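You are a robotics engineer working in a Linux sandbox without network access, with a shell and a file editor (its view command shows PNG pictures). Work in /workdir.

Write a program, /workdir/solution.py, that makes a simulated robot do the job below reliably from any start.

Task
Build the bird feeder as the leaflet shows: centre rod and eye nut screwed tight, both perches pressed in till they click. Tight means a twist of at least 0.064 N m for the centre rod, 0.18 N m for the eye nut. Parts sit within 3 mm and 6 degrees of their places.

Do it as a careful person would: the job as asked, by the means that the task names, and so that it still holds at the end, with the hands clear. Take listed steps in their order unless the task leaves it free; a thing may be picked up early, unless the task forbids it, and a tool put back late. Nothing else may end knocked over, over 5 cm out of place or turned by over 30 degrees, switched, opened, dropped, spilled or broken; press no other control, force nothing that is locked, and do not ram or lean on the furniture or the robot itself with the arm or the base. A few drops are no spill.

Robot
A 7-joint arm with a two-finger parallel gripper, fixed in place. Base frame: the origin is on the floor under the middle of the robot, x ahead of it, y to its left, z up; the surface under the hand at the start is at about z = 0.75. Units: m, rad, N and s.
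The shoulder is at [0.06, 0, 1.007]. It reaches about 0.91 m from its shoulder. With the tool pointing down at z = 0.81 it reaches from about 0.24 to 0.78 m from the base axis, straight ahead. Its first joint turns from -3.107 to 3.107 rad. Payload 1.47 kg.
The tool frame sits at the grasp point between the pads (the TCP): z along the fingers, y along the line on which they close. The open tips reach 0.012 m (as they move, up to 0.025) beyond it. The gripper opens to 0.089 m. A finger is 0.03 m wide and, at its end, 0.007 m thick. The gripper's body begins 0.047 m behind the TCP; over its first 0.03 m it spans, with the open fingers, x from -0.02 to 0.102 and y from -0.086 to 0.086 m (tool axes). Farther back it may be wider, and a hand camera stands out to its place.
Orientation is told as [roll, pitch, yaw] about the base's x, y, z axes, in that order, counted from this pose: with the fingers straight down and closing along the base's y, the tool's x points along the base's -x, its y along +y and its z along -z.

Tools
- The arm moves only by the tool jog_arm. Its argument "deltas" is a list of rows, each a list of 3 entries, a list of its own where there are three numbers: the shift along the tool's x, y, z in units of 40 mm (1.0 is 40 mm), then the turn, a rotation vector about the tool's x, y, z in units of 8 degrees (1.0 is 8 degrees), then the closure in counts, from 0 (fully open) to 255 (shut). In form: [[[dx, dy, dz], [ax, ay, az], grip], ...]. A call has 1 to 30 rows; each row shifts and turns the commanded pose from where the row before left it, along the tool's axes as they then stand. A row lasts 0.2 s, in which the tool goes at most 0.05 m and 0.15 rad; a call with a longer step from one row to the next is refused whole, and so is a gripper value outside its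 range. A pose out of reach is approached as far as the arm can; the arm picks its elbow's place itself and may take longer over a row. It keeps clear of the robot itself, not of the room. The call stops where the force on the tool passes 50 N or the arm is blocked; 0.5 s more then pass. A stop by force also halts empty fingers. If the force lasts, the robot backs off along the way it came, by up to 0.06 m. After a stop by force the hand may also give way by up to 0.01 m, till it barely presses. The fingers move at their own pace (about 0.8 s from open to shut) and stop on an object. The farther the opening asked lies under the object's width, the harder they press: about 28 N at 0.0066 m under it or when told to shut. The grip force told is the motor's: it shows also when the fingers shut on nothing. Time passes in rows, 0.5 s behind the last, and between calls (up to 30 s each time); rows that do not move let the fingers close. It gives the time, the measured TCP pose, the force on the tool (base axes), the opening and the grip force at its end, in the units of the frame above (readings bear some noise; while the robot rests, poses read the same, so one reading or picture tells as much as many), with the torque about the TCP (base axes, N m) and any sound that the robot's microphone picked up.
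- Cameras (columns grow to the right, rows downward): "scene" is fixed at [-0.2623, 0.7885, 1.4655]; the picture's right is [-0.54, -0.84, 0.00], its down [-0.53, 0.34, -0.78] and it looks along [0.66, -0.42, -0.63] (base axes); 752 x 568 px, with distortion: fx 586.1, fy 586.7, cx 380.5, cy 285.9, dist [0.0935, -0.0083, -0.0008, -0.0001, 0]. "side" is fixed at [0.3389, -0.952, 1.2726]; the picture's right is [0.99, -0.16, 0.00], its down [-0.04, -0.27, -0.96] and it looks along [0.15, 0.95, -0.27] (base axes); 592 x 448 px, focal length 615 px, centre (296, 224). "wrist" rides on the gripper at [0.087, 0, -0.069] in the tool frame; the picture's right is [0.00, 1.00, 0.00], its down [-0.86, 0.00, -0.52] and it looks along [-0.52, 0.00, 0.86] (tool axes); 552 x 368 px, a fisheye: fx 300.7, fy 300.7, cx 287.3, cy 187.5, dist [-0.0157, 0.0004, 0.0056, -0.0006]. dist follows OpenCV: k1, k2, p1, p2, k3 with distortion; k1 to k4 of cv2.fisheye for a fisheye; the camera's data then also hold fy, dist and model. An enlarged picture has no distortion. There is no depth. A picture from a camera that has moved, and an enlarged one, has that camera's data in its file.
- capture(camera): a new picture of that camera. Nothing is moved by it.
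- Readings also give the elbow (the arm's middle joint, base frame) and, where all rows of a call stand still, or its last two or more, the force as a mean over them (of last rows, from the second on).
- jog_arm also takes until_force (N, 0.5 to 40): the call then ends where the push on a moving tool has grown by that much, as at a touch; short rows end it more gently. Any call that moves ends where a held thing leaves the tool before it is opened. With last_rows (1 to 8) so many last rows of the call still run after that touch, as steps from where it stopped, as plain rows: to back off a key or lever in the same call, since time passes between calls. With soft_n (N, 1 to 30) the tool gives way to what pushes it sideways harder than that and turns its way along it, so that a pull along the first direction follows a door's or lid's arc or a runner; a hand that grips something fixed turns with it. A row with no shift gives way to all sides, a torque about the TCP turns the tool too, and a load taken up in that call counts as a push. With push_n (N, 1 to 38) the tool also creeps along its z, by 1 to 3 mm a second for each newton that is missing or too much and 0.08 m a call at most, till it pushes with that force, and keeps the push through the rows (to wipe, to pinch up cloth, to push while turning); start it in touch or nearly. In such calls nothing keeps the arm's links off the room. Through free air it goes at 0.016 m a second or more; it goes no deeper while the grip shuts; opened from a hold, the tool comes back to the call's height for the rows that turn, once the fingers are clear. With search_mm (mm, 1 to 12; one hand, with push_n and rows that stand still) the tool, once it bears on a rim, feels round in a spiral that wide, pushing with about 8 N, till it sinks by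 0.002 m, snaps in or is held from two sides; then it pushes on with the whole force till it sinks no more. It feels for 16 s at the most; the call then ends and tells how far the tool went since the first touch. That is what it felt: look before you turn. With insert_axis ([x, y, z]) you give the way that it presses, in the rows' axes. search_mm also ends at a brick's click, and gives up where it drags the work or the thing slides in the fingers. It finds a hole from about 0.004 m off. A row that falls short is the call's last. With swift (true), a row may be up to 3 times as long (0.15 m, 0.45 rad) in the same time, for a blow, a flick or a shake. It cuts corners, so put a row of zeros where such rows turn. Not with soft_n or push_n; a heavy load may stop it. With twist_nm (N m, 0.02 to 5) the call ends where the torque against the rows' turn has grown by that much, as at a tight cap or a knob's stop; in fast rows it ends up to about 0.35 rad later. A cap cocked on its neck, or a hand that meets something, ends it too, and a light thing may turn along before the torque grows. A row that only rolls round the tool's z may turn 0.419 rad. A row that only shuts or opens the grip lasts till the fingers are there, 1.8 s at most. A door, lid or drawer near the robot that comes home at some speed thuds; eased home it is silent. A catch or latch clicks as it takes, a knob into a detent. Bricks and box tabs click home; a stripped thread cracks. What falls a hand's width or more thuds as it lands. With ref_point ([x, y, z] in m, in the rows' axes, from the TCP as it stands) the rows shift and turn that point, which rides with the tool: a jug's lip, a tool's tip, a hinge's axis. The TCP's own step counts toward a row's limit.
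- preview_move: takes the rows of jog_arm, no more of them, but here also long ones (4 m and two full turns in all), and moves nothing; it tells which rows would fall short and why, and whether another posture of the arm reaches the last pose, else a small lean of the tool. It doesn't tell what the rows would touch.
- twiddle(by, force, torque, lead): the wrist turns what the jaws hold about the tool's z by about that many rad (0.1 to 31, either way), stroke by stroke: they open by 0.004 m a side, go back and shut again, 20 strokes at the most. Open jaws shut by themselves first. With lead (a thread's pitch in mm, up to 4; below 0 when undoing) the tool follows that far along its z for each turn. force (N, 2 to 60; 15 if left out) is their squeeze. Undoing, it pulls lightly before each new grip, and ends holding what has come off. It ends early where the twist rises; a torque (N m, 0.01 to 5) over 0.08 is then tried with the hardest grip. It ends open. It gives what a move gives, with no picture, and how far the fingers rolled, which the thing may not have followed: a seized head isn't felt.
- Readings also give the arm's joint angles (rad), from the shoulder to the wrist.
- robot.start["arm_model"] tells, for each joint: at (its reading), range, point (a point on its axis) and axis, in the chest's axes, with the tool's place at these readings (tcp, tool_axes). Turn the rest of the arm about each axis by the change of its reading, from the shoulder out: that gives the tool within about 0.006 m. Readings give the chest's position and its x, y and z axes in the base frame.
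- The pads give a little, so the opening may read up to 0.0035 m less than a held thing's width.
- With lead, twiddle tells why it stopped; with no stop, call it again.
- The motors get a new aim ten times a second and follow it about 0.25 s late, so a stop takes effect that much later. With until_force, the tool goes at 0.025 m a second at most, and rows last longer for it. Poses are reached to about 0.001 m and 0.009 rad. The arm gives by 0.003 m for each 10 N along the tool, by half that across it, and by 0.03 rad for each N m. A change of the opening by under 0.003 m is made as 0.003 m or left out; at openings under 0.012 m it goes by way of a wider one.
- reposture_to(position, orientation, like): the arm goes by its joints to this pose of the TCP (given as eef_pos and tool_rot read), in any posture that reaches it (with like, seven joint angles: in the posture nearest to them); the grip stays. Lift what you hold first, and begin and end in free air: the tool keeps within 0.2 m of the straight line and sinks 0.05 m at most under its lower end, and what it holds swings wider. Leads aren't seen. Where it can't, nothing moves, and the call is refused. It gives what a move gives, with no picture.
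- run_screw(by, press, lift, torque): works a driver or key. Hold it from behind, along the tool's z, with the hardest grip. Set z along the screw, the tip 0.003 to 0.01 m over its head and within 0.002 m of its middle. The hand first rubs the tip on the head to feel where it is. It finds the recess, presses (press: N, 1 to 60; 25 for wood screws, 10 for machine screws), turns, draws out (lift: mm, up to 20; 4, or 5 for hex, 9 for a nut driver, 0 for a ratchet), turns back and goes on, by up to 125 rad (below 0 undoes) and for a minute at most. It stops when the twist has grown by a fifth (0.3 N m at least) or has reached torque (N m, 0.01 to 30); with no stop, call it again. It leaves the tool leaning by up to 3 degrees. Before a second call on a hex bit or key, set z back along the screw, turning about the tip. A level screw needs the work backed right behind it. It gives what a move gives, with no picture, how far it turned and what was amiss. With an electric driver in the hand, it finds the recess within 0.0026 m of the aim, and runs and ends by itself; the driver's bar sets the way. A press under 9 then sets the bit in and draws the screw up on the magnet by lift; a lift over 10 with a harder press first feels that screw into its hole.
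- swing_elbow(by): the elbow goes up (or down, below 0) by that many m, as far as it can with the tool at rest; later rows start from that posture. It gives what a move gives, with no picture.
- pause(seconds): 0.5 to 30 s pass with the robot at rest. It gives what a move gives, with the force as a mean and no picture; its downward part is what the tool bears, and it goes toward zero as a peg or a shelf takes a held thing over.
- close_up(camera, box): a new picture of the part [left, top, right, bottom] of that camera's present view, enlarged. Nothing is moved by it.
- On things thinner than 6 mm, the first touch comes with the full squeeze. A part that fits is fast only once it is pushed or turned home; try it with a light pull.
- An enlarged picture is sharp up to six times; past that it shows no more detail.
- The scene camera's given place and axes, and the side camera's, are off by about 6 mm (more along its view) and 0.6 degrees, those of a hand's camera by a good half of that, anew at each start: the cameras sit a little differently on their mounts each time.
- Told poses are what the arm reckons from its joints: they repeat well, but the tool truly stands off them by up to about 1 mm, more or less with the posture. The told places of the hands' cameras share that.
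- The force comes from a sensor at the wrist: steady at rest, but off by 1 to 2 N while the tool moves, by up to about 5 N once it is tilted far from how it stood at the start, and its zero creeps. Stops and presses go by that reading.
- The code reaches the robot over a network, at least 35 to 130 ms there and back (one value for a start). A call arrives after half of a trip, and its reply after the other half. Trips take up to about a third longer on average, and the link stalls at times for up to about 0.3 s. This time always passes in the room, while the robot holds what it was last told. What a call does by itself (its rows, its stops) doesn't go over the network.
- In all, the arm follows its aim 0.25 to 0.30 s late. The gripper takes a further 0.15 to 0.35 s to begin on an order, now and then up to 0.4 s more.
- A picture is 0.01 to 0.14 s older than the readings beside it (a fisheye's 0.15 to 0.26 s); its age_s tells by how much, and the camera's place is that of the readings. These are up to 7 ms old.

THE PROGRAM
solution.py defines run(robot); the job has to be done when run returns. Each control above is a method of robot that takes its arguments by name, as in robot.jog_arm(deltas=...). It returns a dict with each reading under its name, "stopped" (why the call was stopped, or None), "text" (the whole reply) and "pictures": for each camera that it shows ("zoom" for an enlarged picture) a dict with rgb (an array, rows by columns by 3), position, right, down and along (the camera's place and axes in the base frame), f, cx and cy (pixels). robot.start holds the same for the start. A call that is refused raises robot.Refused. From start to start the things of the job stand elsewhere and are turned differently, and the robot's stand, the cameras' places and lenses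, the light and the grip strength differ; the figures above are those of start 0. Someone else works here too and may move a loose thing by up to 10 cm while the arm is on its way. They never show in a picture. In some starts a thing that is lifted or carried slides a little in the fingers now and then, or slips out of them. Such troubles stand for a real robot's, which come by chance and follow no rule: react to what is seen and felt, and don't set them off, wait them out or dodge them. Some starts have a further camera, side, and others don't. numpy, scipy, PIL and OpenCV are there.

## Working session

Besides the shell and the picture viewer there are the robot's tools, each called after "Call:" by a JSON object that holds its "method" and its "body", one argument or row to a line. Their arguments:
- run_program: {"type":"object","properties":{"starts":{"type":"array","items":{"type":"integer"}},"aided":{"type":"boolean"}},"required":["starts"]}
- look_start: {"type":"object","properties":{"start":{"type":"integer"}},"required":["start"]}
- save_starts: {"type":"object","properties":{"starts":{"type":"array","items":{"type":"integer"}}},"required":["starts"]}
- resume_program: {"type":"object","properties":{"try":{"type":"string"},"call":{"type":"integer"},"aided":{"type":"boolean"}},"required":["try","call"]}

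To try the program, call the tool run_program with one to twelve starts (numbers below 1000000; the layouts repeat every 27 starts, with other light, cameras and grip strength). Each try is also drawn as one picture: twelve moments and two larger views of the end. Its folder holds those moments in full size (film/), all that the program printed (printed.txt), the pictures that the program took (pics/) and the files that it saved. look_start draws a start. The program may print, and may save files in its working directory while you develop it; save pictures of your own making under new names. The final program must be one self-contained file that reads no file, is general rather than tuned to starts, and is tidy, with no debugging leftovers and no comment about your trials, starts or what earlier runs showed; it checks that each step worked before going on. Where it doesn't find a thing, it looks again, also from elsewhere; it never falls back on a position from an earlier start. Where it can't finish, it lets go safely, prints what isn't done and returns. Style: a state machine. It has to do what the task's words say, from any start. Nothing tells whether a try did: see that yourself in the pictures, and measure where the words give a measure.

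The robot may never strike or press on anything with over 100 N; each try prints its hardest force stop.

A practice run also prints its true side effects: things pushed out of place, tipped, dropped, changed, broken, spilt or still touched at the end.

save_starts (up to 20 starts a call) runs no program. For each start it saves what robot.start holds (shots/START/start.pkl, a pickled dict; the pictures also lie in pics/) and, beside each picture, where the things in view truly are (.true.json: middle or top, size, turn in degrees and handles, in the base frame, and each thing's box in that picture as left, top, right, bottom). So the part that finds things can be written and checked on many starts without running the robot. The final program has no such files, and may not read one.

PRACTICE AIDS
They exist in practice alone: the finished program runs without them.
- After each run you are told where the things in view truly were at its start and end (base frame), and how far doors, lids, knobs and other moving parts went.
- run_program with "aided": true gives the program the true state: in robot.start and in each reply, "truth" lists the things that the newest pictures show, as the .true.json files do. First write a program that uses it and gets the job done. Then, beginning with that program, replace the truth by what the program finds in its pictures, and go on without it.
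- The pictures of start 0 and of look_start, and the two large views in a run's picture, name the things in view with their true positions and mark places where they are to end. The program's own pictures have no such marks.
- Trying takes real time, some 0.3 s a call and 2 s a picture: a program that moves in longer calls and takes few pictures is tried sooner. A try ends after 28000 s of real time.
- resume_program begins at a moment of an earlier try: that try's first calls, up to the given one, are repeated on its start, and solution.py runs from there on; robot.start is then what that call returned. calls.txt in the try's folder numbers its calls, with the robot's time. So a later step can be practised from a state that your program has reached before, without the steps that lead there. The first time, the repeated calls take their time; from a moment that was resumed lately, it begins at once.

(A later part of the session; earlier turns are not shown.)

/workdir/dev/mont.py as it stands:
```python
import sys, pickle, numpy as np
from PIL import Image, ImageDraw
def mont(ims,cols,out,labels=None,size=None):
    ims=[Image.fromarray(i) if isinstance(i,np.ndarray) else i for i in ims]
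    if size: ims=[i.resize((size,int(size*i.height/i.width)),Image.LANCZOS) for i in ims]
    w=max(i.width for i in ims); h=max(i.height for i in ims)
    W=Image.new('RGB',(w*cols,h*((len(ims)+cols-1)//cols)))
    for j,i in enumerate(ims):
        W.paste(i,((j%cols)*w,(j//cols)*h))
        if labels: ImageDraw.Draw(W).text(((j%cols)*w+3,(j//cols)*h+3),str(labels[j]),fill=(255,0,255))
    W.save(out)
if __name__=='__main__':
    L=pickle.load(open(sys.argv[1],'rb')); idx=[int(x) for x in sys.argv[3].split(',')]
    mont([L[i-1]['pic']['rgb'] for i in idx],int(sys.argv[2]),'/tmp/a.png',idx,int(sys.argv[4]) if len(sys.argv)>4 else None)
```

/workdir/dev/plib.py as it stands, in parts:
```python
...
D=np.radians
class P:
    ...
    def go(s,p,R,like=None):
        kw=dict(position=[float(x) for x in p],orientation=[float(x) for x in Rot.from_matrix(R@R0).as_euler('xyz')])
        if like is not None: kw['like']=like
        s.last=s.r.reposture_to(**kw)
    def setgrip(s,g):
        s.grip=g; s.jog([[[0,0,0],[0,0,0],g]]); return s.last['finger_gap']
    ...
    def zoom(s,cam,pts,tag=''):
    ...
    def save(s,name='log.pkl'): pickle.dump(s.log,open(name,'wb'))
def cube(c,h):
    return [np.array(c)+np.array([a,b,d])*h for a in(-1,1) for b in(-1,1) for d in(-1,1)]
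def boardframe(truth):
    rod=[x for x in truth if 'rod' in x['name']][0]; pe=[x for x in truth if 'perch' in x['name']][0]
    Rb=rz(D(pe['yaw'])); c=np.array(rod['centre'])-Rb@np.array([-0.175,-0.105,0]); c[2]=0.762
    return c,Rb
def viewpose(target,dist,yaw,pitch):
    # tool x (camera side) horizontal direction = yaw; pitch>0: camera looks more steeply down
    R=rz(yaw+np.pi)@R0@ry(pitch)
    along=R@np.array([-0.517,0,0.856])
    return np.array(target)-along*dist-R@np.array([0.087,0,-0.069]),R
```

```bash
cd /workdir; head -62 runs/005_start0/printed.txt
```

```text
far t 2.1 dp [-0.2 -0.4  0.4] dr [2. 0. 1.] [0.1, -0.7, 0.1] None [0.09, 0.04, -0.01] None
first t 3.5 dp [0.4 0.4 0.5] dr [4. 2. 1.] [0.2, 0.1, 0.2] None [-0.02, 0.03, 0.0] None
still t 4.3 dp [ 0.6  0.5 -0.2] dr [2. 0. 1.] [-0.1, -0.2, 0.2] [-0.07, -0.13, 0.14] [0.02, -0.02, 0.0] None
still t 5.1 dp [ 0.6  0.5 -0.2] dr [2. 0. 1.] [-0.2, -0.1, 0.2] [-0.06, -0.1, 0.14] [0.0, -0.02, 0.0] None
still t 5.9 dp [ 0.6  0.5 -0.1] dr [2. 0. 1.] [-0.2, -0.1, 0.2] [-0.08, -0.1, 0.17] [0.01, -0.03, 0.01] None
corr t 6.7 dp [-1.  -0.2 -0.2] dr [-7.  3. -1.] [-0.1, -0.2, -0.1] None [0.03, 0.0, 0.0] None
corr t 7.5 dp [0.8 0.5 0. ] dr [ 2.  2. -2.] [0.3, -0.4, 0.4] None [0.06, 0.05, 0.0] None
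corr t 8.3 dp [-0.1 -0.4 -0.4] dr [ 2.  2. -2.] [0.4, 0.1, 0.1] None [-0.01, 0.05, 0.0] None
y0.2 t 9.2 dp [-0.5 -0.3 -0.2] dr [ 2.  2. -2.] [0.3, -0.1, 0.0] None [0.02, 0.04, 0.0] None
y0.2 t 10.0 dp [-0.5 -0.3 -0.3] dr [ 2.  2. -2.] [0.4, -0.1, 0.1] None [0.0, 0.06, 0.0] None
y0.2 t 11.0 dp [0.  0.7 0. ] dr [-0. -7. -0.] [-0.6, -0.2, -0.3] None [0.02, -0.09, -0.01] None
y0.5 t 11.8 dp [-0.1  0.6 -0.2] dr [-0. -7. -1.] [-0.1, 0.0, 0.0] None [-0.01, -0.01, 0.0] None
y0.5 t 12.6 dp [0.4 1.6 0.1] dr [-0. -7. -1.] [-0.2, 0.0, -0.2] None [-0.01, -0.03, 0.0] None
y1 t 13.4 dp [0.4 2.5 0.1] dr [ 2. -7.  1.] [0.1, 0.0, 0.1] None [-0.01, 0.02, -0.01] None
y1 t 14.2 dp [-0.3  3.7  0.1] dr [ 2. -7.  1.] [0.0, -0.5, 0.0] None [0.06, 0.0, 0.0] None
y-0.2 t 15.1 dp [-0.3  3.8  0. ] dr [ 0. -7.  1.] [0.1, -0.6, -0.3] None [0.09, 0.01, 0.0] None
y-0.2 t 15.9 dp [-0.6  2.6  0. ] dr [ 0. -7.  1.] [0.0, 0.0, 0.0] None [-0.01, 0.0, 0.0] None
y-0.5 t 16.7 dp [-0.5  2.6  0.1] dr [-0. -7. -1.] [0.1, 0.1, 0.1] None [-0.02, 0.02, 0.0] None
y-0.5 t 17.5 dp [ 0.3  1.8 -0.2] dr [-0. -7. -1.] [0.3, -0.1, 0.0] None [0.01, 0.05, 0.0] None
y-1 t 18.3 dp [-0.1  0.9 -0.5] dr [-0. -7. -0.] [0.2, -0.2, 0.0] None [0.02, 0.03, 0.0] None
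y-1 t 19.1 dp [-0.3 -0.3 -0.5] dr [-0. -7. -0.] [0.0, -0.3, 0.1] None [0.05, 0.0, 0.0] None
y5 t 19.9 dp [-0.3  4.5  0.7] dr [ 2. -7. -0.] [0.1, -0.3, -0.2] None [0.04, 0.01, 0.01] None
y-5 t 20.7 dp [-0.1 -0.   0.2] dr [-0. -7. -1.] [0.5, -0.3, 0.0] None [0.03, 0.07, 0.0] None
y20 t 21.6 dp [ 0.4 19.7 -0.1] dr [ 2. -7. -0.] [0.0, -0.6, -0.2] None [0.09, 0.0, 0.0] None
y-20 t 22.4 dp [ 0.2 -0.6  0.2] dr [-0. -7. -0.] [0.3, 0.0, 0.3] None [-0.01, 0.06, 0.0] None
x0.2 t 23.2 dp [ 0.3 -0.2  0.1] dr [-0. -7. -1.] [0.4, 0.1, -0.2] None [-0.02, 0.06, 0.01] None
x0.2 t 24.0 dp [ 0.4 -0.3  0.1] dr [-0. -7. -1.] [0.4, 0.3, -0.2] None [-0.04, 0.06, 0.0] None
x0.2 t 24.8 dp [ 0.4 -0.3  0.1] dr [-0. -7. -1.] [0.1, -0.1, -0.1] None [0.01, 0.02, 0.0] None
x0.5 t 25.6 dp [ 1.2 -0.5  0.1] dr [-0. -7. -1.] [0.2, -0.2, 0.3] None [0.03, 0.03, 0.0] None
x0.5 t 26.4 dp [ 1.1 -0.5  0. ] dr [-0. -7. -0.] [0.4, -0.1, 0.2] None [0.02, 0.06, 0.0] None
x1 t 27.2 dp [ 2.8  0.6 -0.1] dr [-0. -7. -1.] [0.2, -0.2, 0.1] None [0.02, 0.04, 0.0] None
x1 t 28.1 dp [ 3.8  0.4 -0.1] dr [-0. -7. -1.] [0.2, 0.0, 0.3] None [0.01, 0.03, 0.0] None
x-0.2 t 28.9 dp [ 3.7  0.4 -0.2] dr [-0. -7. -1.] [0.1, -0.2, 0.0] None [0.03, 0.01, 0.0] None
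x-0.2 t 29.7 dp [ 3.6  0.3 -0.2] dr [-0. -7. -1.] [0.2, -0.1, 0.1] None [0.02, 0.02, 0.0] None
x-0.5 t 30.5 dp [ 2.4  0.5 -0.1] dr [ 0. -7.  1.] [0.1, 0.1, 0.1] None [-0.02, 0.02, 0.0] None
x-0.5 t 31.3 dp [ 2.6  0.5 -0.1] dr [-0. -7. -1.] [0.0, 0.2, 0.0] None [-0.03, 0.0, 0.0] None
x-1 t 32.1 dp [ 1.4 -0.5  0.1] dr [ 0. -7.  1.] [0.2, 0.1, -0.2] None [-0.02, 0.03, 0.0] None
x-1 t 32.9 dp [ 0.4 -0.1 -0.2] dr [ 0. -7.  1.] [0.3, 0.1, -0.1] None [-0.01, 0.05, 0.01] None
x5 t 33.7 dp [ 5.1 -0.3  0.1] dr [-0. -9. -1.] [0.5, 0.4, -0.2] None [-0.06, 0.07, 0.01] None
x-5 t 34.6 dp [ 0.2 -0.3  0. ] dr [-0. -7. -0.] [0.6, 0.1, -0.4] None [-0.01, 0.09, 0.01] None
rz0.1 t 35.4 dp [ 0.3 -0.3  0. ] dr [-0. -7. -1.] [0.4, 0.1, 0.0] None [-0.02, 0.06, 0.01] None
rz0.1 t 36.2 dp [ 0.4 -0.3  0. ] dr [ 0. -7.  7.] [0.6, 0.3, 0.2] None [-0.05, 0.09, 0.01] None
rz0.2 t 37.0 dp [ 0.4 -0.3  0. ] dr [ 0. -7.  7.] [0.6, 0.2, 0.0] None [-0.04, 0.09, 0.01] None
rz0.5 t 37.8 dp [ 0.3 -0.3  0. ] dr [ 0. -7. 18.] [0.5, 0.3, -0.2] None [-0.06, 0.08, 0.01] None
rz-0.1 t 38.6 dp [ 0.3 -0.3  0. ] dr [ 0. -7. 16.] [0.3, 0.4, -0.3] None [-0.07, 0.05, 0.01] None
rz-0.1 t 39.4 dp [ 0.3 -0.3  0. ] dr [ 0. -7. 16.] [0.5, 0.5, -0.4] None [-0.08, 0.08, 0.01] None
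rz-0.2 t 40.2 dp [ 0.3 -0.3  0. ] dr [ 0. -7. 16.] [0.5, 0.2, -0.2] None [-0.04, 0.07, 0.01] None
rz-0.5 t 41.1 dp [ 0.3 -0.3  0. ] dr [ 0. -7.  4.] [0.4, 0.2, -0.4] None [-0.04, 0.06, 0.0] None
rx0.1 t 41.9 dp [ 0.3 -0.3 -0.1] dr [ 0. -7.  4.] [0.5, 0.3, -0.4] None [-0.05, 0.07, 0.0] None
rx0.1 t 42.7 dp [ 0.3 -0.3 -0.1] dr [ 0. -7.  4.] [0.3, 0.3, -0.4] None [-0.05, 0.05, 0.01] None
rx0.2 t 43.5 dp [ 0.3 -0.3  0.4] dr [13.  0.  5.] [0.3, 0.3, -0.2] None [-0.05, 0.05, 0.01] None
rx0.5 t 44.3 dp [ 0.3 -0.2  0.1] dr [19. -3.  4.] [0.0, 0.4, -0.3] None [-0.07, 0.01, 0.0] None
rx-0.1 t 45.1 dp [ 0.2 -0.1  0.1] dr [19. -3.  4.] [0.1, 0.3, 0.0] None [-0.05, 0.02, 0.0] None
rx-0.1 t 45.9 dp [ 0.2 -0.1  0.1] dr [19. -3.  4.] [0.0, 0.3, -0.3] None [-0.05, 0.0, 0.0] None
rx-0.2 t 46.8 dp [ 0.3 -0.2  0. ] dr [10.  0.  4.] [0.4, 0.2, -0.1] None [-0.04, 0.06, 0.0] None
rx-0.5 t 47.6 dp [ 0.3 -0.3 -0.3] dr [ 0. -7.  4.] [0.1, 0.1, -0.2] None [-0.01, 0.01, 0.0] None
z5 t 48.4 dp [ 0.2 -0.2  5.9] dr [ 2. -7.  4.] [0.1, -0.4, 0.1] None [0.05, 0.02, 0.0] None
z5 t 49.2 dp [ 0.3 -0.2 10. ] dr [ 2. -7.  4.] [-0.5, 0.2, -0.2] None [-0.03, -0.07, 0.0] None
z5 t 50.0 dp [ 0.2 -0.1 14.9] dr [ 0. -7.  4.] [0.2, -0.1, 0.2] None [0.01, 0.03, 0.01] None
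z-5 t 50.8 dp [ 0.2 -0.3  9.5] dr [ 0. -7.  4.] [0.5, 0.0, -0.1] None [0.0, 0.07, 0.0] None
z-5 t 51.6 dp [ 0.3 -0.2  5.3] dr [ 0. -7.  4.] [0.1, -0.5, -0.4] None [0.05, 0.02, -0.01] None
z-5 t 52.4 dp [ 0.3 -0.2  0.2] dr [ 0. -7.  4.] [0.2, 0.1, 0.0] None [-0.02, 0.02, 0.0] None
```

```bash
cd /workdir/dev; cat > p3.py <<'E'
def run(robot):
    s=P(robot); tr=robot.start['truth']
    tr=tr['things'] if isinstance(tr,dict) else tr
    c,Rb=boardframe(tr); by=np.arctan2(Rb[1,0],Rb[0,0]); W=lambda x,y,z:c+Rb@np.array([x,y,z])/1000
    sc=robot.start['pictures']['side']
    p=np.array([0.42,-0.15,1.07])
    d=p-sc['position']; d/=np.linalg.norm(d)
    zt=np.array([0,0,-1.])-d*(-d[2]); zt/=np.linalg.norm(zt)
    for k in range(2):
        if k==0: x=-d; y=np.cross(zt,x)
        else: y=-d; x=np.cross(y,zt)
        R=np.array([x,y,zt]).T
        s.go(p,R)
        for g in ((0,128,220,255) if k==0 else (255,)):
            print(g,s.setgrip(g))
            s.zoom('side',[p+[-0.06,0,-0.03],p+[0.06,0,0.07]],f'grip{g}')
        s.zoom('side',[p+[-0.14,0,-0.03],p+[0.14,0,0.25]],f'arm')
        s.setgrip(0)
    def view(t,dist,yaw,pitch,half,tag):
        p,R=viewpose(W(*t) if len(t)==3 else t[:3],dist,by+D(yaw),D(pitch))
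        try: s.go(p,R)
        except robot.Refused as e: print('REF',tag,e); return
        s.zoom('wrist',cube(W(*t) if len(t)==3 else t[:3],np.array(half)/1000),tag)
    T=lambda n:[x for x in tr if n in x['name']][0]['centre']+[0]
    view((-175,-105,130),0.17,0,-10,(15,15,20),'rodtop')
    s.zoom('wrist',cube(W(-175,-105,5),0.015),'rodfoot')
    view(T('nut'),0.22,0,0,(25,25,10),'nut')
    view(T('nut'),0.22,-120,10,(25,25,10),'nut')
    view(T('wedge'),0.24,180,0,(40,40,10),'wedge')
    view(T('wedge'),0.24,-130,-10,(40,40,10),'wedge')
    view(T('roof'),0.3,-110,0,(80,80,10),'roof')
    view(T('roof'),0.3,-160,-15,(80,80,10),'roof')
    view((50,-85,25),0.16,0,-15,(12,12,8),'clip')
    view((50,-85,25),0.16,180,-15,(12,12,8),'clip')
    view((0,0,20),0.16,-120,-10,(12,12,12),'stud')
    view((-175,40,5),0.22,0,-10,(12,12,12),'peg')
    view((260,-27,10),0.18,180,-15,(25,25,10),'perchrest')
    for g in (0,128,255):
        s.setgrip(g); r=robot.capture(camera='wrist'); s.log.append(dict(pic=r['pictures']['wrist'],tag='cap'))
    s.save()
E
cat plib.py p3.py > ../solution.py
```

```text
(no output)
```

Call:
{"method": "run_program", "body": {
  "starts": [0],
  "aided": true
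}}

```text
start 0: the program ran to its end; ended at 67 s after 47 calls; force stops 1, the hardest at 50 N; side effects: none; picture: runs/006_start0/film.png
truly, at the start (base frame, m): seed wedge middle [0.185, 0.66, 0.78], turned -163.0 degrees; gable wall middle [0.23, 0.619, 0.82], turned -45.0 degrees; clear pane middle [0.324, 0.656, 0.796], turned -45.0 degrees; trough board middle [0.59, 0.081, 0.78], turned -45.0 degrees; seed cup middle [0.56, 0.256, 0.778], turned 34.0 degrees; gable wall middle [0.286, 0.562, 0.82], turned 135.0 degrees; clear pane middle [0.352, 0.684, 0.796], turned -45.0 degrees; trough board middle [0.619, 0.11, 0.78], turned -45.0 degrees; seed cup middle [0.503, 0.565, 0.778], turned 60.0 degrees; feeder roof middle [0.776, 0.214, 0.79], turned 148.0 degrees; centre rod middle [0.276, 0.438, 0.835], turned -45.0 degrees; perch middle [0.661, 0.138, 0.775], turned -45.0 degrees; perch middle [0.687, 0.163, 0.775], turned -45.0 degrees; eye nut middle [0.215, 0.424, 0.769], turned -27.0 degrees; feeder floor middle [0.474, 0.389, 0.778], turned -45.0 degrees; feeder project board middle [0.47, 0.385, 0.764], turned -45.0 degrees
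truly, at the end (base frame, m): seed wedge middle [0.473, 0.654, 0.78], turned -177.0 degrees; gable wall middle [0.509, 0.603, 0.82], turned -59.0 degrees; clear pane middle [0.606, 0.614, 0.796], turned -59.0 degrees; trough board middle [0.725, -0.007, 0.78], turned -59.0 degrees; seed cup middle [0.738, 0.17, 0.778], turned 20.0 degrees; gable wall middle [0.549, 0.534, 0.82], turned 121.0 degrees; clear pane middle [0.64, 0.635, 0.796], turned -59.0 degrees; trough board middle [0.759, 0.013, 0.78], turned -59.0 degrees; seed cup middle [0.759, 0.484, 0.778], turned 46.0 degrees; feeder roof middle [0.937, 0.077, 0.79], turned 134.0 degrees; centre rod middle [0.508, 0.417, 0.835], turned -57.0 degrees; perch middle [0.807, 0.031, 0.775], turned -59.0 degrees; perch middle [0.839, 0.049, 0.775], turned -59.0 degrees; eye nut middle [0.445, 0.418, 0.768], turned -41.0 degrees; feeder floor middle [0.688, 0.32, 0.778], turned -59.0 degrees; feeder project board middle [0.684, 0.318, 0.764], turned -59.0 degrees
0 0.0888
1 grip0 side [218, 153, 306, 229] (448, 592, 3) 3627.8 496.4 418.5
128 0.044
2 grip128 side [218, 153, 306, 229] (448, 592, 3) 3627.8 496.4 418.5
220 0.012
3 grip220 side [218, 153, 306, 229] (448, 592, 3) 3627.8 496.4 418.5
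255 0.0
4 grip255 side [218, 153, 306, 229] (448, 592, 3) 3627.8 496.4 418.5
5 arm side [157, 11, 368, 232] (448, 592, 3) 1247.6 363.9 431.8
255 0.0
6 grip255 side [218, 153, 306, 229] (448, 592, 3) 3627.8 496.4 418.5
7 arm side [157, 11, 368, 232] (448, 592, 3) 1247.6 363.9 431.8
8 rodtop wrist [245, 136, 327, 238] (552, 552, 3) 1600.4 282.9 278.7
9 rodfoot wrist [263, 69, 312, 124] (552, 552, 3) 2059.2 274.4 927.1
10 nut wrist [239, 136, 339, 232] (552, 552, 3) 1625.7 266.4 295.4
11 nut wrist [245, 143, 331, 230] (552, 552, 3) 1880.5 271.2 282.1
12 wedge wrist [214, 116, 358, 248] (552, 552, 3) 1106.1 281.0 297.5
13 wedge wrist [234, 134, 348, 231] (552, 552, 3) 1420.1 257.4 300.5
14 roof wrist [188, 79, 397, 268] (552, 552, 3) 722.9 260.8 315.3
15 roof wrist [172, 87, 382, 252] (552, 552, 3) 723.8 305.4 325.8
16 clip wrist [290, 134, 348, 194] (552, 552, 3) 2059.2 53.1 441.4
17 clip wrist [220, 135, 294, 214] (552, 552, 3) 2049.0 488.6 367.8
18 stud wrist [285, 139, 347, 212] (552, 552, 3) 2059.2 74.3 360.4
19 peg wrist [263, 159, 311, 215] (552, 552, 3) 2059.2 278.1 279.0
20 perchrest wrist [226, 128, 347, 234] (552, 552, 3) 1332.8 279.6 306.1
```

```bash
cd /workdir; cat > dev/grid.py <<'E'
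import pickle, numpy as np, cv2
from mont import mont
L=pickle.load(open('/workdir/runs/006_start0/log.pkl','rb'))
ims=[]
for i in (0,2,3,5,4,6):
    l=L[i]; z=l['pic']; C=np.array([z['right'],z['down'],z['along']])
    ax=1 if i<5 else 0
    big=i in(4,6)
    k=2.2 if big else 4.5
    us=(np.arange(620)-310)/k; vs=(np.arange(620)-(560 if big else 450))/k
    U,V=np.meshgrid(us,vs)
    X=l['p']+U[...,None]/1000*l['R'][:,ax]+V[...,None]/1000*l['R'][:,2]
    X=(X-z['position'])@C.T; uv=X[...,:2]/X[...,2:]*z['f']+[z['cx'],z['cy']]
    im=cv2.remap(z['rgb'],uv[...,0].astype('f4'),uv[...,1].astype('f4'),cv2.INTER_CUBIC)
    im=(255*(im/255.)**0.55).astype('u1')
    st=20 if big else 10
    for u in range(-140,141,st):
        x=int(310+u*k); 
        if 0<=x<620: im[::3,x]=(255,0,0); cv2.putText(im,str(u),(x-10,12),0,0.35,(255,0,0))
    for v in range(-260,41,st):
        y=int((560 if big else 450)+v*k)
        if 0<=y<620: im[y,::3]=(255,0,0); cv2.putText(im,str(v),(0,y),0,0.35,(255,0,0))
    ims.append(im)
mont(ims,3,'/tmp/a.png')
mont([l['pic']['rgb'] for l in L[7:19]],4,'/tmp/b.png',[l['tag'] for l in L[7:19]],480)
E
cd dev; python3 grid.py
```

```text
(no output)
```

View /tmp/a.png

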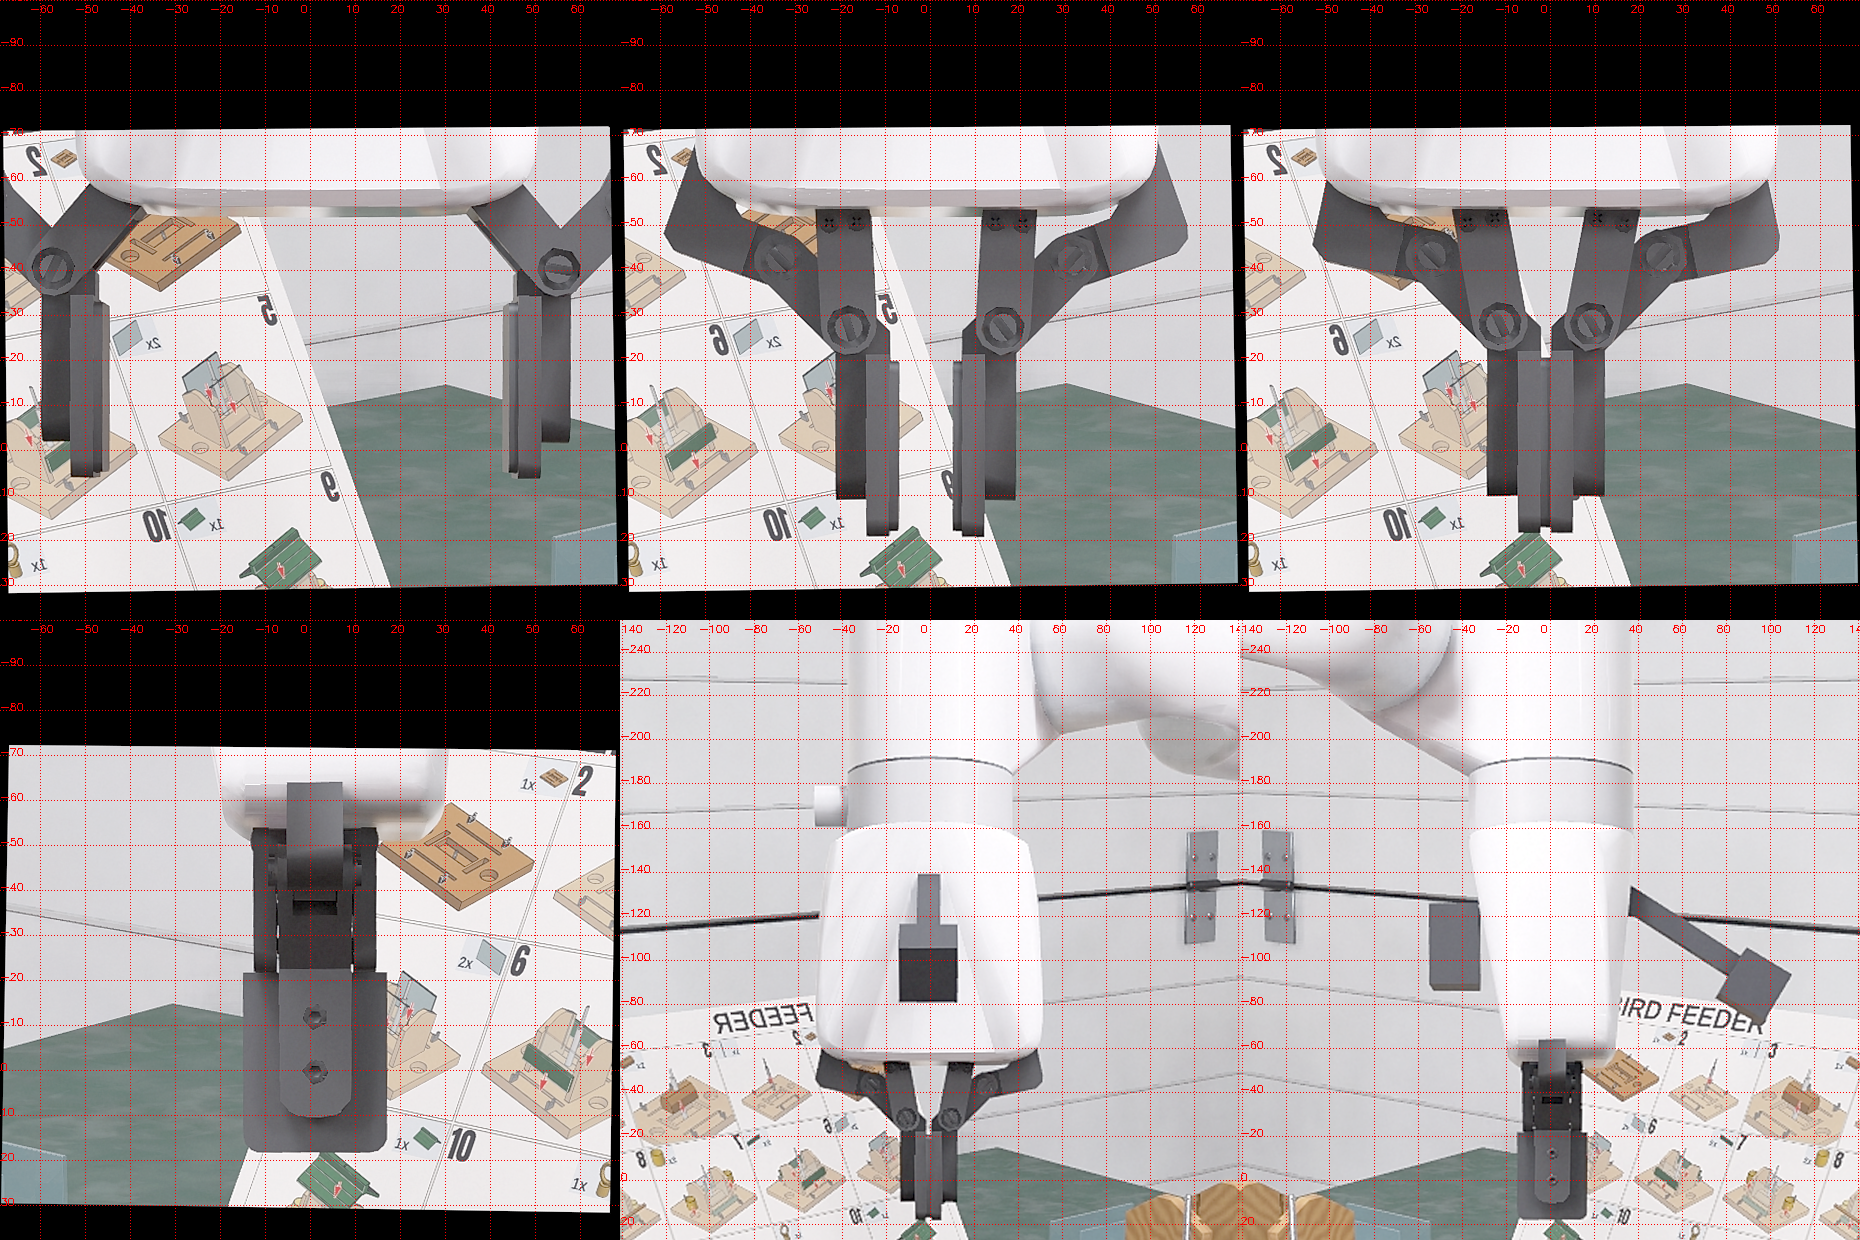

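View /tmp/b.png

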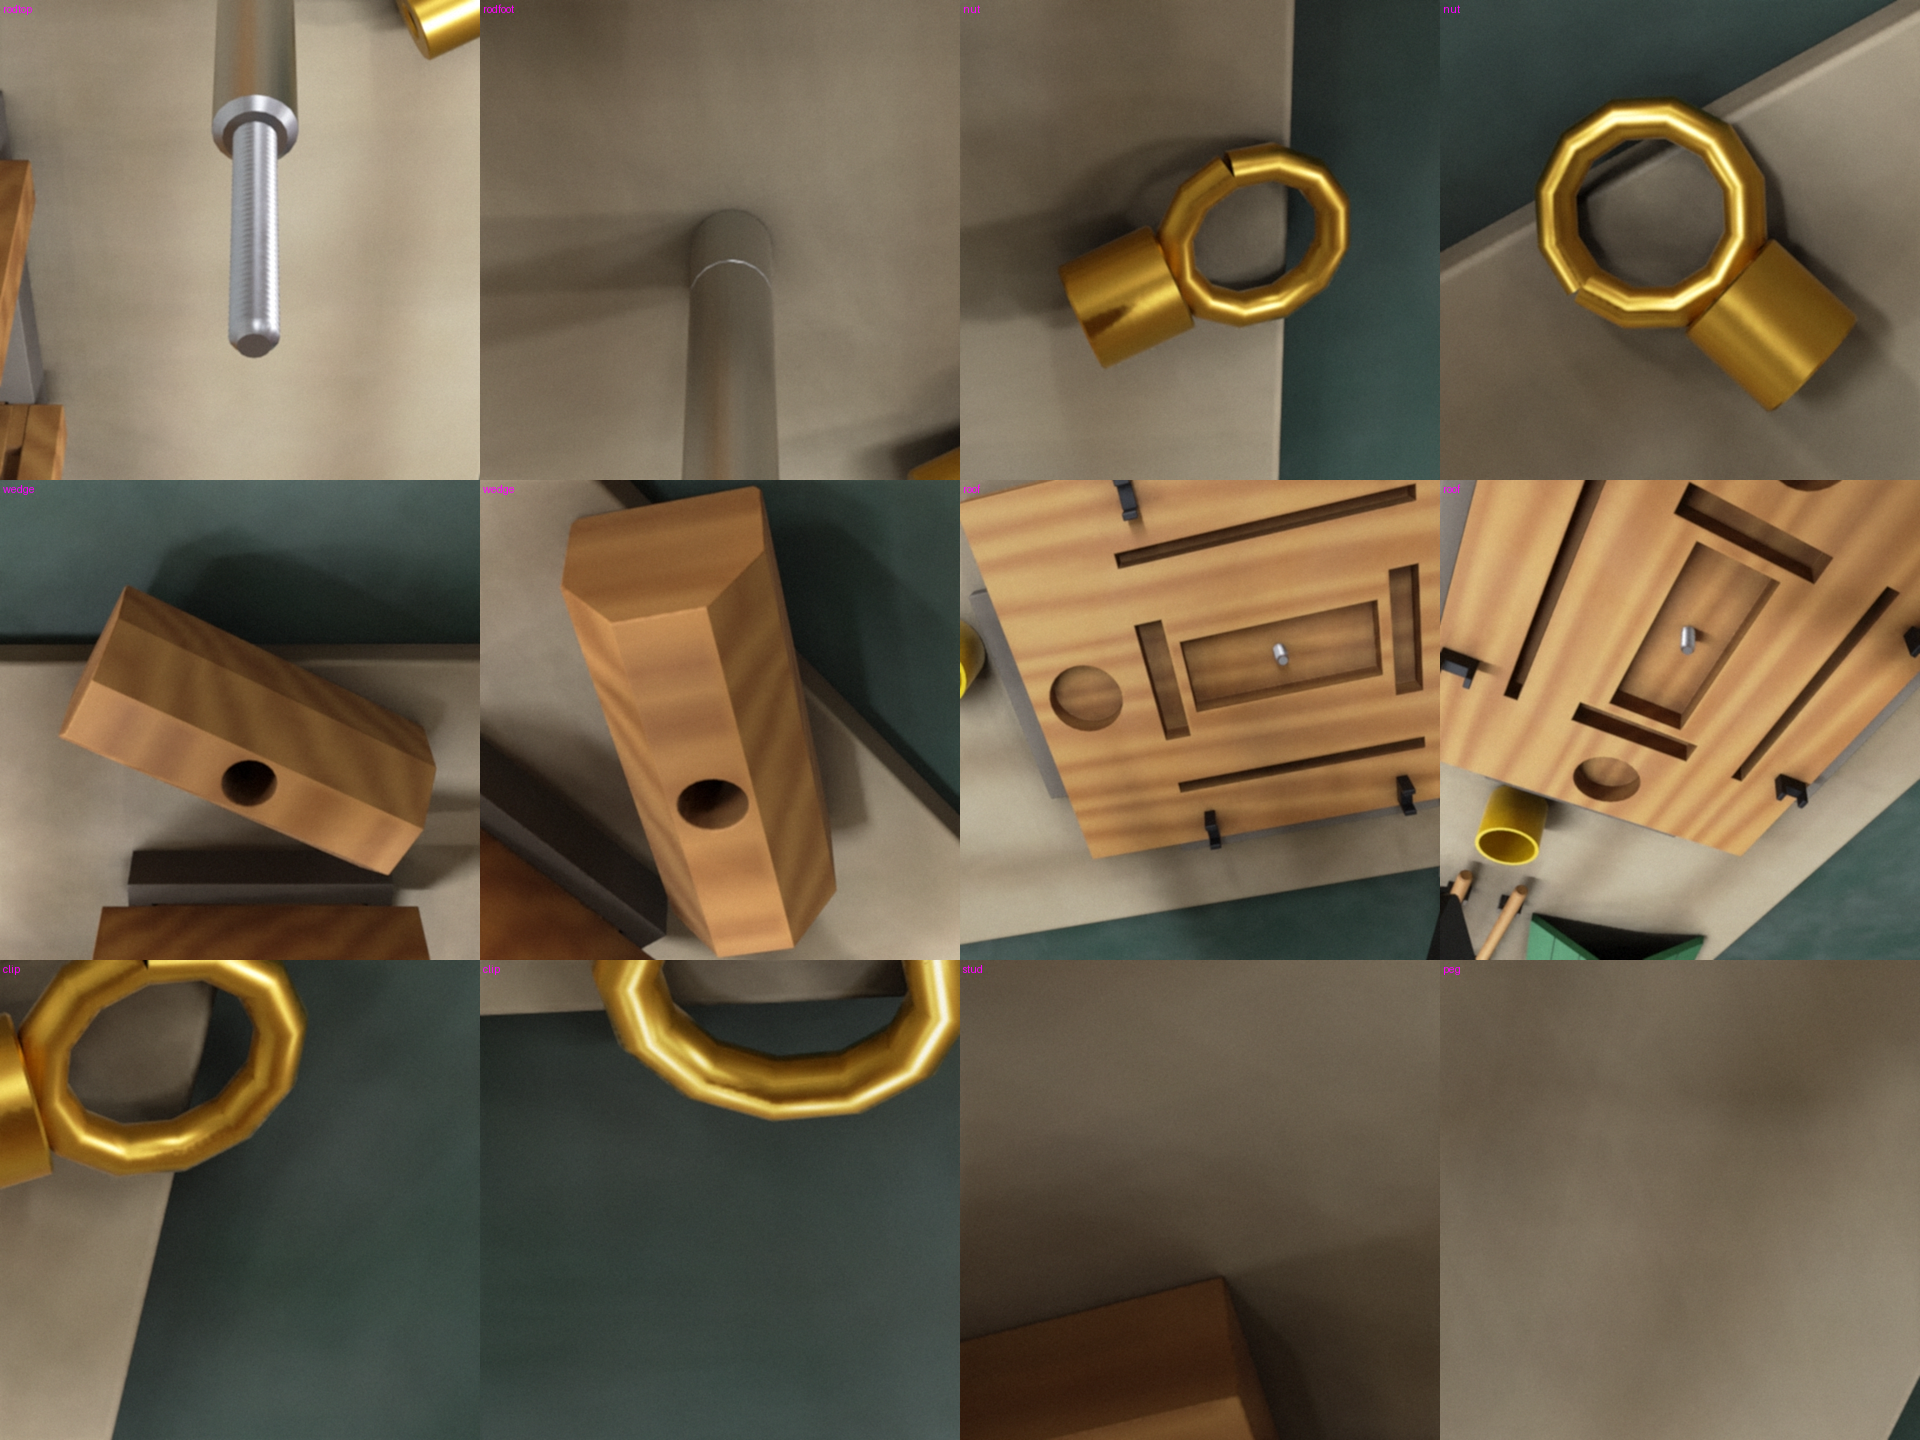

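View /workdir/runs/006_start0/film.png

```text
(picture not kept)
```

```bash
cd /workdir; sed -n 18,40p runs/006_start0/calls.txt; python3 -c "
import pickle
for l in pickle.load(open('runs/006_start0/log.pkl','rb'))[7:20]: print(l['tag'],l['p'],l['q'])"
```

```text
18 21.2 s close_up
19 21.2 s close_up
20 22.3 s reposture_to
21 22.4 s close_up
22 28.0 s reposture_to
23 28.0 s close_up
24 30.4 s reposture_to
25 30.4 s close_up
26 31.9 s reposture_to
27 31.9 s close_up
28 37.4 s reposture_to
29 37.5 s close_up
30 43.7 s reposture_to
31 43.8 s close_up
32 48.1 s reposture_to
33 48.2 s close_up
34 50.3 s reposture_to
35 50.4 s close_up
36 53.6 s reposture_to
37 53.7 s close_up
38 58.5 s reposture_to
39 58.5 s close_up
40 62.5 s reposture_to
rodtop [0.2854 0.4279 0.9672] [0.948, 0.014, 0.068, 2.04, 0.194, 1.049, 1.709]
rodfoot [0.2854 0.4279 0.9672] [0.948, 0.014, 0.068, 2.04, 0.194, 1.049, 1.709]
nut [0.2347 0.4056 0.8887] [1.016, 0.005, 0.148, 2.276, 0.0, 0.853, 1.95]
nut [0.2095 0.4226 0.8914] [0.838, 0.105, 0.34, 2.136, 0.12, 1.016, -2.297]
wedge [0.1584 0.6865 0.9164] [1.426, 0.934, 0.005, 0.792, -0.005, 1.414, -0.927]
wedge [0.1248 0.6547 0.9082] [1.234, 0.747, 0.469, 1.216, -0.513, 1.267, -1.477]
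roof [0.7142 0.186  0.9786] [0.588, 1.1, -1.175, 0.602, 0.99, 1.754, 2.737]
roof [0.6718 0.2628 0.9537] [0.476, 0.567, -0.012, 1.354, -0.225, 1.066, -2.145]
clip [0.4686 0.2894 0.8782] [0.85, 0.211, -0.34, 2.077, 0.422, 0.89, 1.023]
clip [0.4451 0.2723 0.8404] [0.606, 0.243, 0.0, 2.108, 0.031, 0.888, -0.014]
stud [0.48   0.3758 0.8473] [0.009, 0.513, 0.822, 1.939, -0.648, 0.794, -2.173]
peg [0.4118 0.5071 0.8801] [1.34, 0.637, -0.574, 1.513, 0.564, 1.126, 1.386]
perchrest [0.6191 0.205  0.853 ] [-0.07, 0.562, 0.592, 1.738, -0.689, 0.949, -1.504]
```

```bash
cd /workdir/dev; cat > p4.py <<'E'
def run(robot):
    s=P(robot); print(robot.start['text'])
    by=-np.pi/4
    p,R=viewpose([0.776,0.214,0.79],0.3,by+D(-110),0)
    s.go(p,R); print(p, s.last['text'])
    r=robot.capture(camera='scene'); print([ (t['name'],t['centre']) for t in r['truth']][:3] if isinstance(r['truth'],list) else r['truth'])
E
cat plib.py p4.py > ../solution.py
```

```text
(no output)
```

Call:
{"method": "resume_program", "body": {
  "try": "006_start0",
  "call": 27,
  "aided": true
}}

```text
start 0: the program ran to its end; ended at 38 s after 2 calls; force stops 0; side effects: none; picture: runs/007_start0/film.png
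truly, at the start (base frame, m): seed wedge middle [0.185, 0.66, 0.78], turned -163.0 degrees; gable wall middle [0.23, 0.619, 0.82], turned -45.0 degrees; clear pane middle [0.324, 0.656, 0.796], turned -45.0 degrees; trough board middle [0.59, 0.081, 0.78], turned -45.0 degrees; seed cup middle [0.56, 0.256, 0.778], turned 34.0 degrees; gable wall middle [0.286, 0.562, 0.82], turned 135.0 degrees; clear pane middle [0.352, 0.684, 0.796], turned -45.0 degrees; trough board middle [0.619, 0.11, 0.78], turned -45.0 degrees; seed cup middle [0.503, 0.565, 0.778], turned 60.0 degrees; feeder roof middle [0.776, 0.214, 0.79], turned 148.0 degrees; centre rod middle [0.276, 0.438, 0.835], turned -45.0 degrees; perch middle [0.661, 0.138, 0.775], turned -45.0 degrees; perch middle [0.687, 0.163, 0.775], turned -45.0 degrees; eye nut middle [0.215, 0.424, 0.769], turned -27.0 degrees; feeder floor middle [0.474, 0.389, 0.778], turned -45.0 degrees; feeder project board middle [0.47, 0.385, 0.764], turned -45.0 degrees
truly, at the end (base frame, m): seed wedge middle [0.468, 0.537, 0.78], turned -171.0 degrees; gable wall middle [0.508, 0.489, 0.82], turned -53.0 degrees; clear pane middle [0.604, 0.512, 0.796], turned -53.0 degrees; trough board middle [0.793, -0.092, 0.78], turned -53.0 degrees; seed cup middle [0.786, 0.086, 0.778], turned 27.0 degrees; gable wall middle [0.557, 0.426, 0.82], turned 127.0 degrees; clear pane middle [0.637, 0.537, 0.796], turned -53.0 degrees; trough board middle [0.825, -0.068, 0.78], turned -53.0 degrees; seed cup middle [0.771, 0.4, 0.778], turned 52.0 degrees; feeder roof middle [0.994, 0.016, 0.79], turned 140.0 degrees; centre rod middle [0.53, 0.305, 0.835], turned -60.0 degrees; perch middle [0.869, -0.043, 0.775], turned -53.0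 degrees; perch middle [0.9, -0.025, 0.775], turned -53.0 degrees; eye nut middle [0.466, 0.298, 0.768], turned -34.0 degrees; feeder floor middle [0.719, 0.229, 0.778], turned -53.0 degrees; feeder project board middle [0.715, 0.226, 0.764], turned -53.0 degrees
4.72 times; it has an f, cx and cy of its own
[0.71428044 0.1852197  0.9778    ] clock: 37.4
eef_pos: [0.7144, 0.1859, 0.9778]
tool_rot: [-0.002, 0.002, 0.433]
wrist_force: [0.3, -0.2, -0.5]
moment: [0.03, 0.04, 0.0]
finger_gap: 0.0888
grip_force: 0.0
joint angles: [0.595, 1.101, -1.189, 0.611, 0.998, 1.752, 2.733]
elbow: [0.3111, 0.1109, 1.122]
chest position: [-0.0002, 0.0003, 1.007]
chest axes: [[1.0, 0.0, 0.0], [0.0, 1.0, 0.0], [0.0, 0.0, 1.0]]
[('seed wedge', [0.468, 0.537, 0.78]), ('gable wall', [0.508, 0.489, 0.82]), ('clear pane', [0.604, 0.512, 0.796])]
```

View /workdir/runs/007_start0/film.png

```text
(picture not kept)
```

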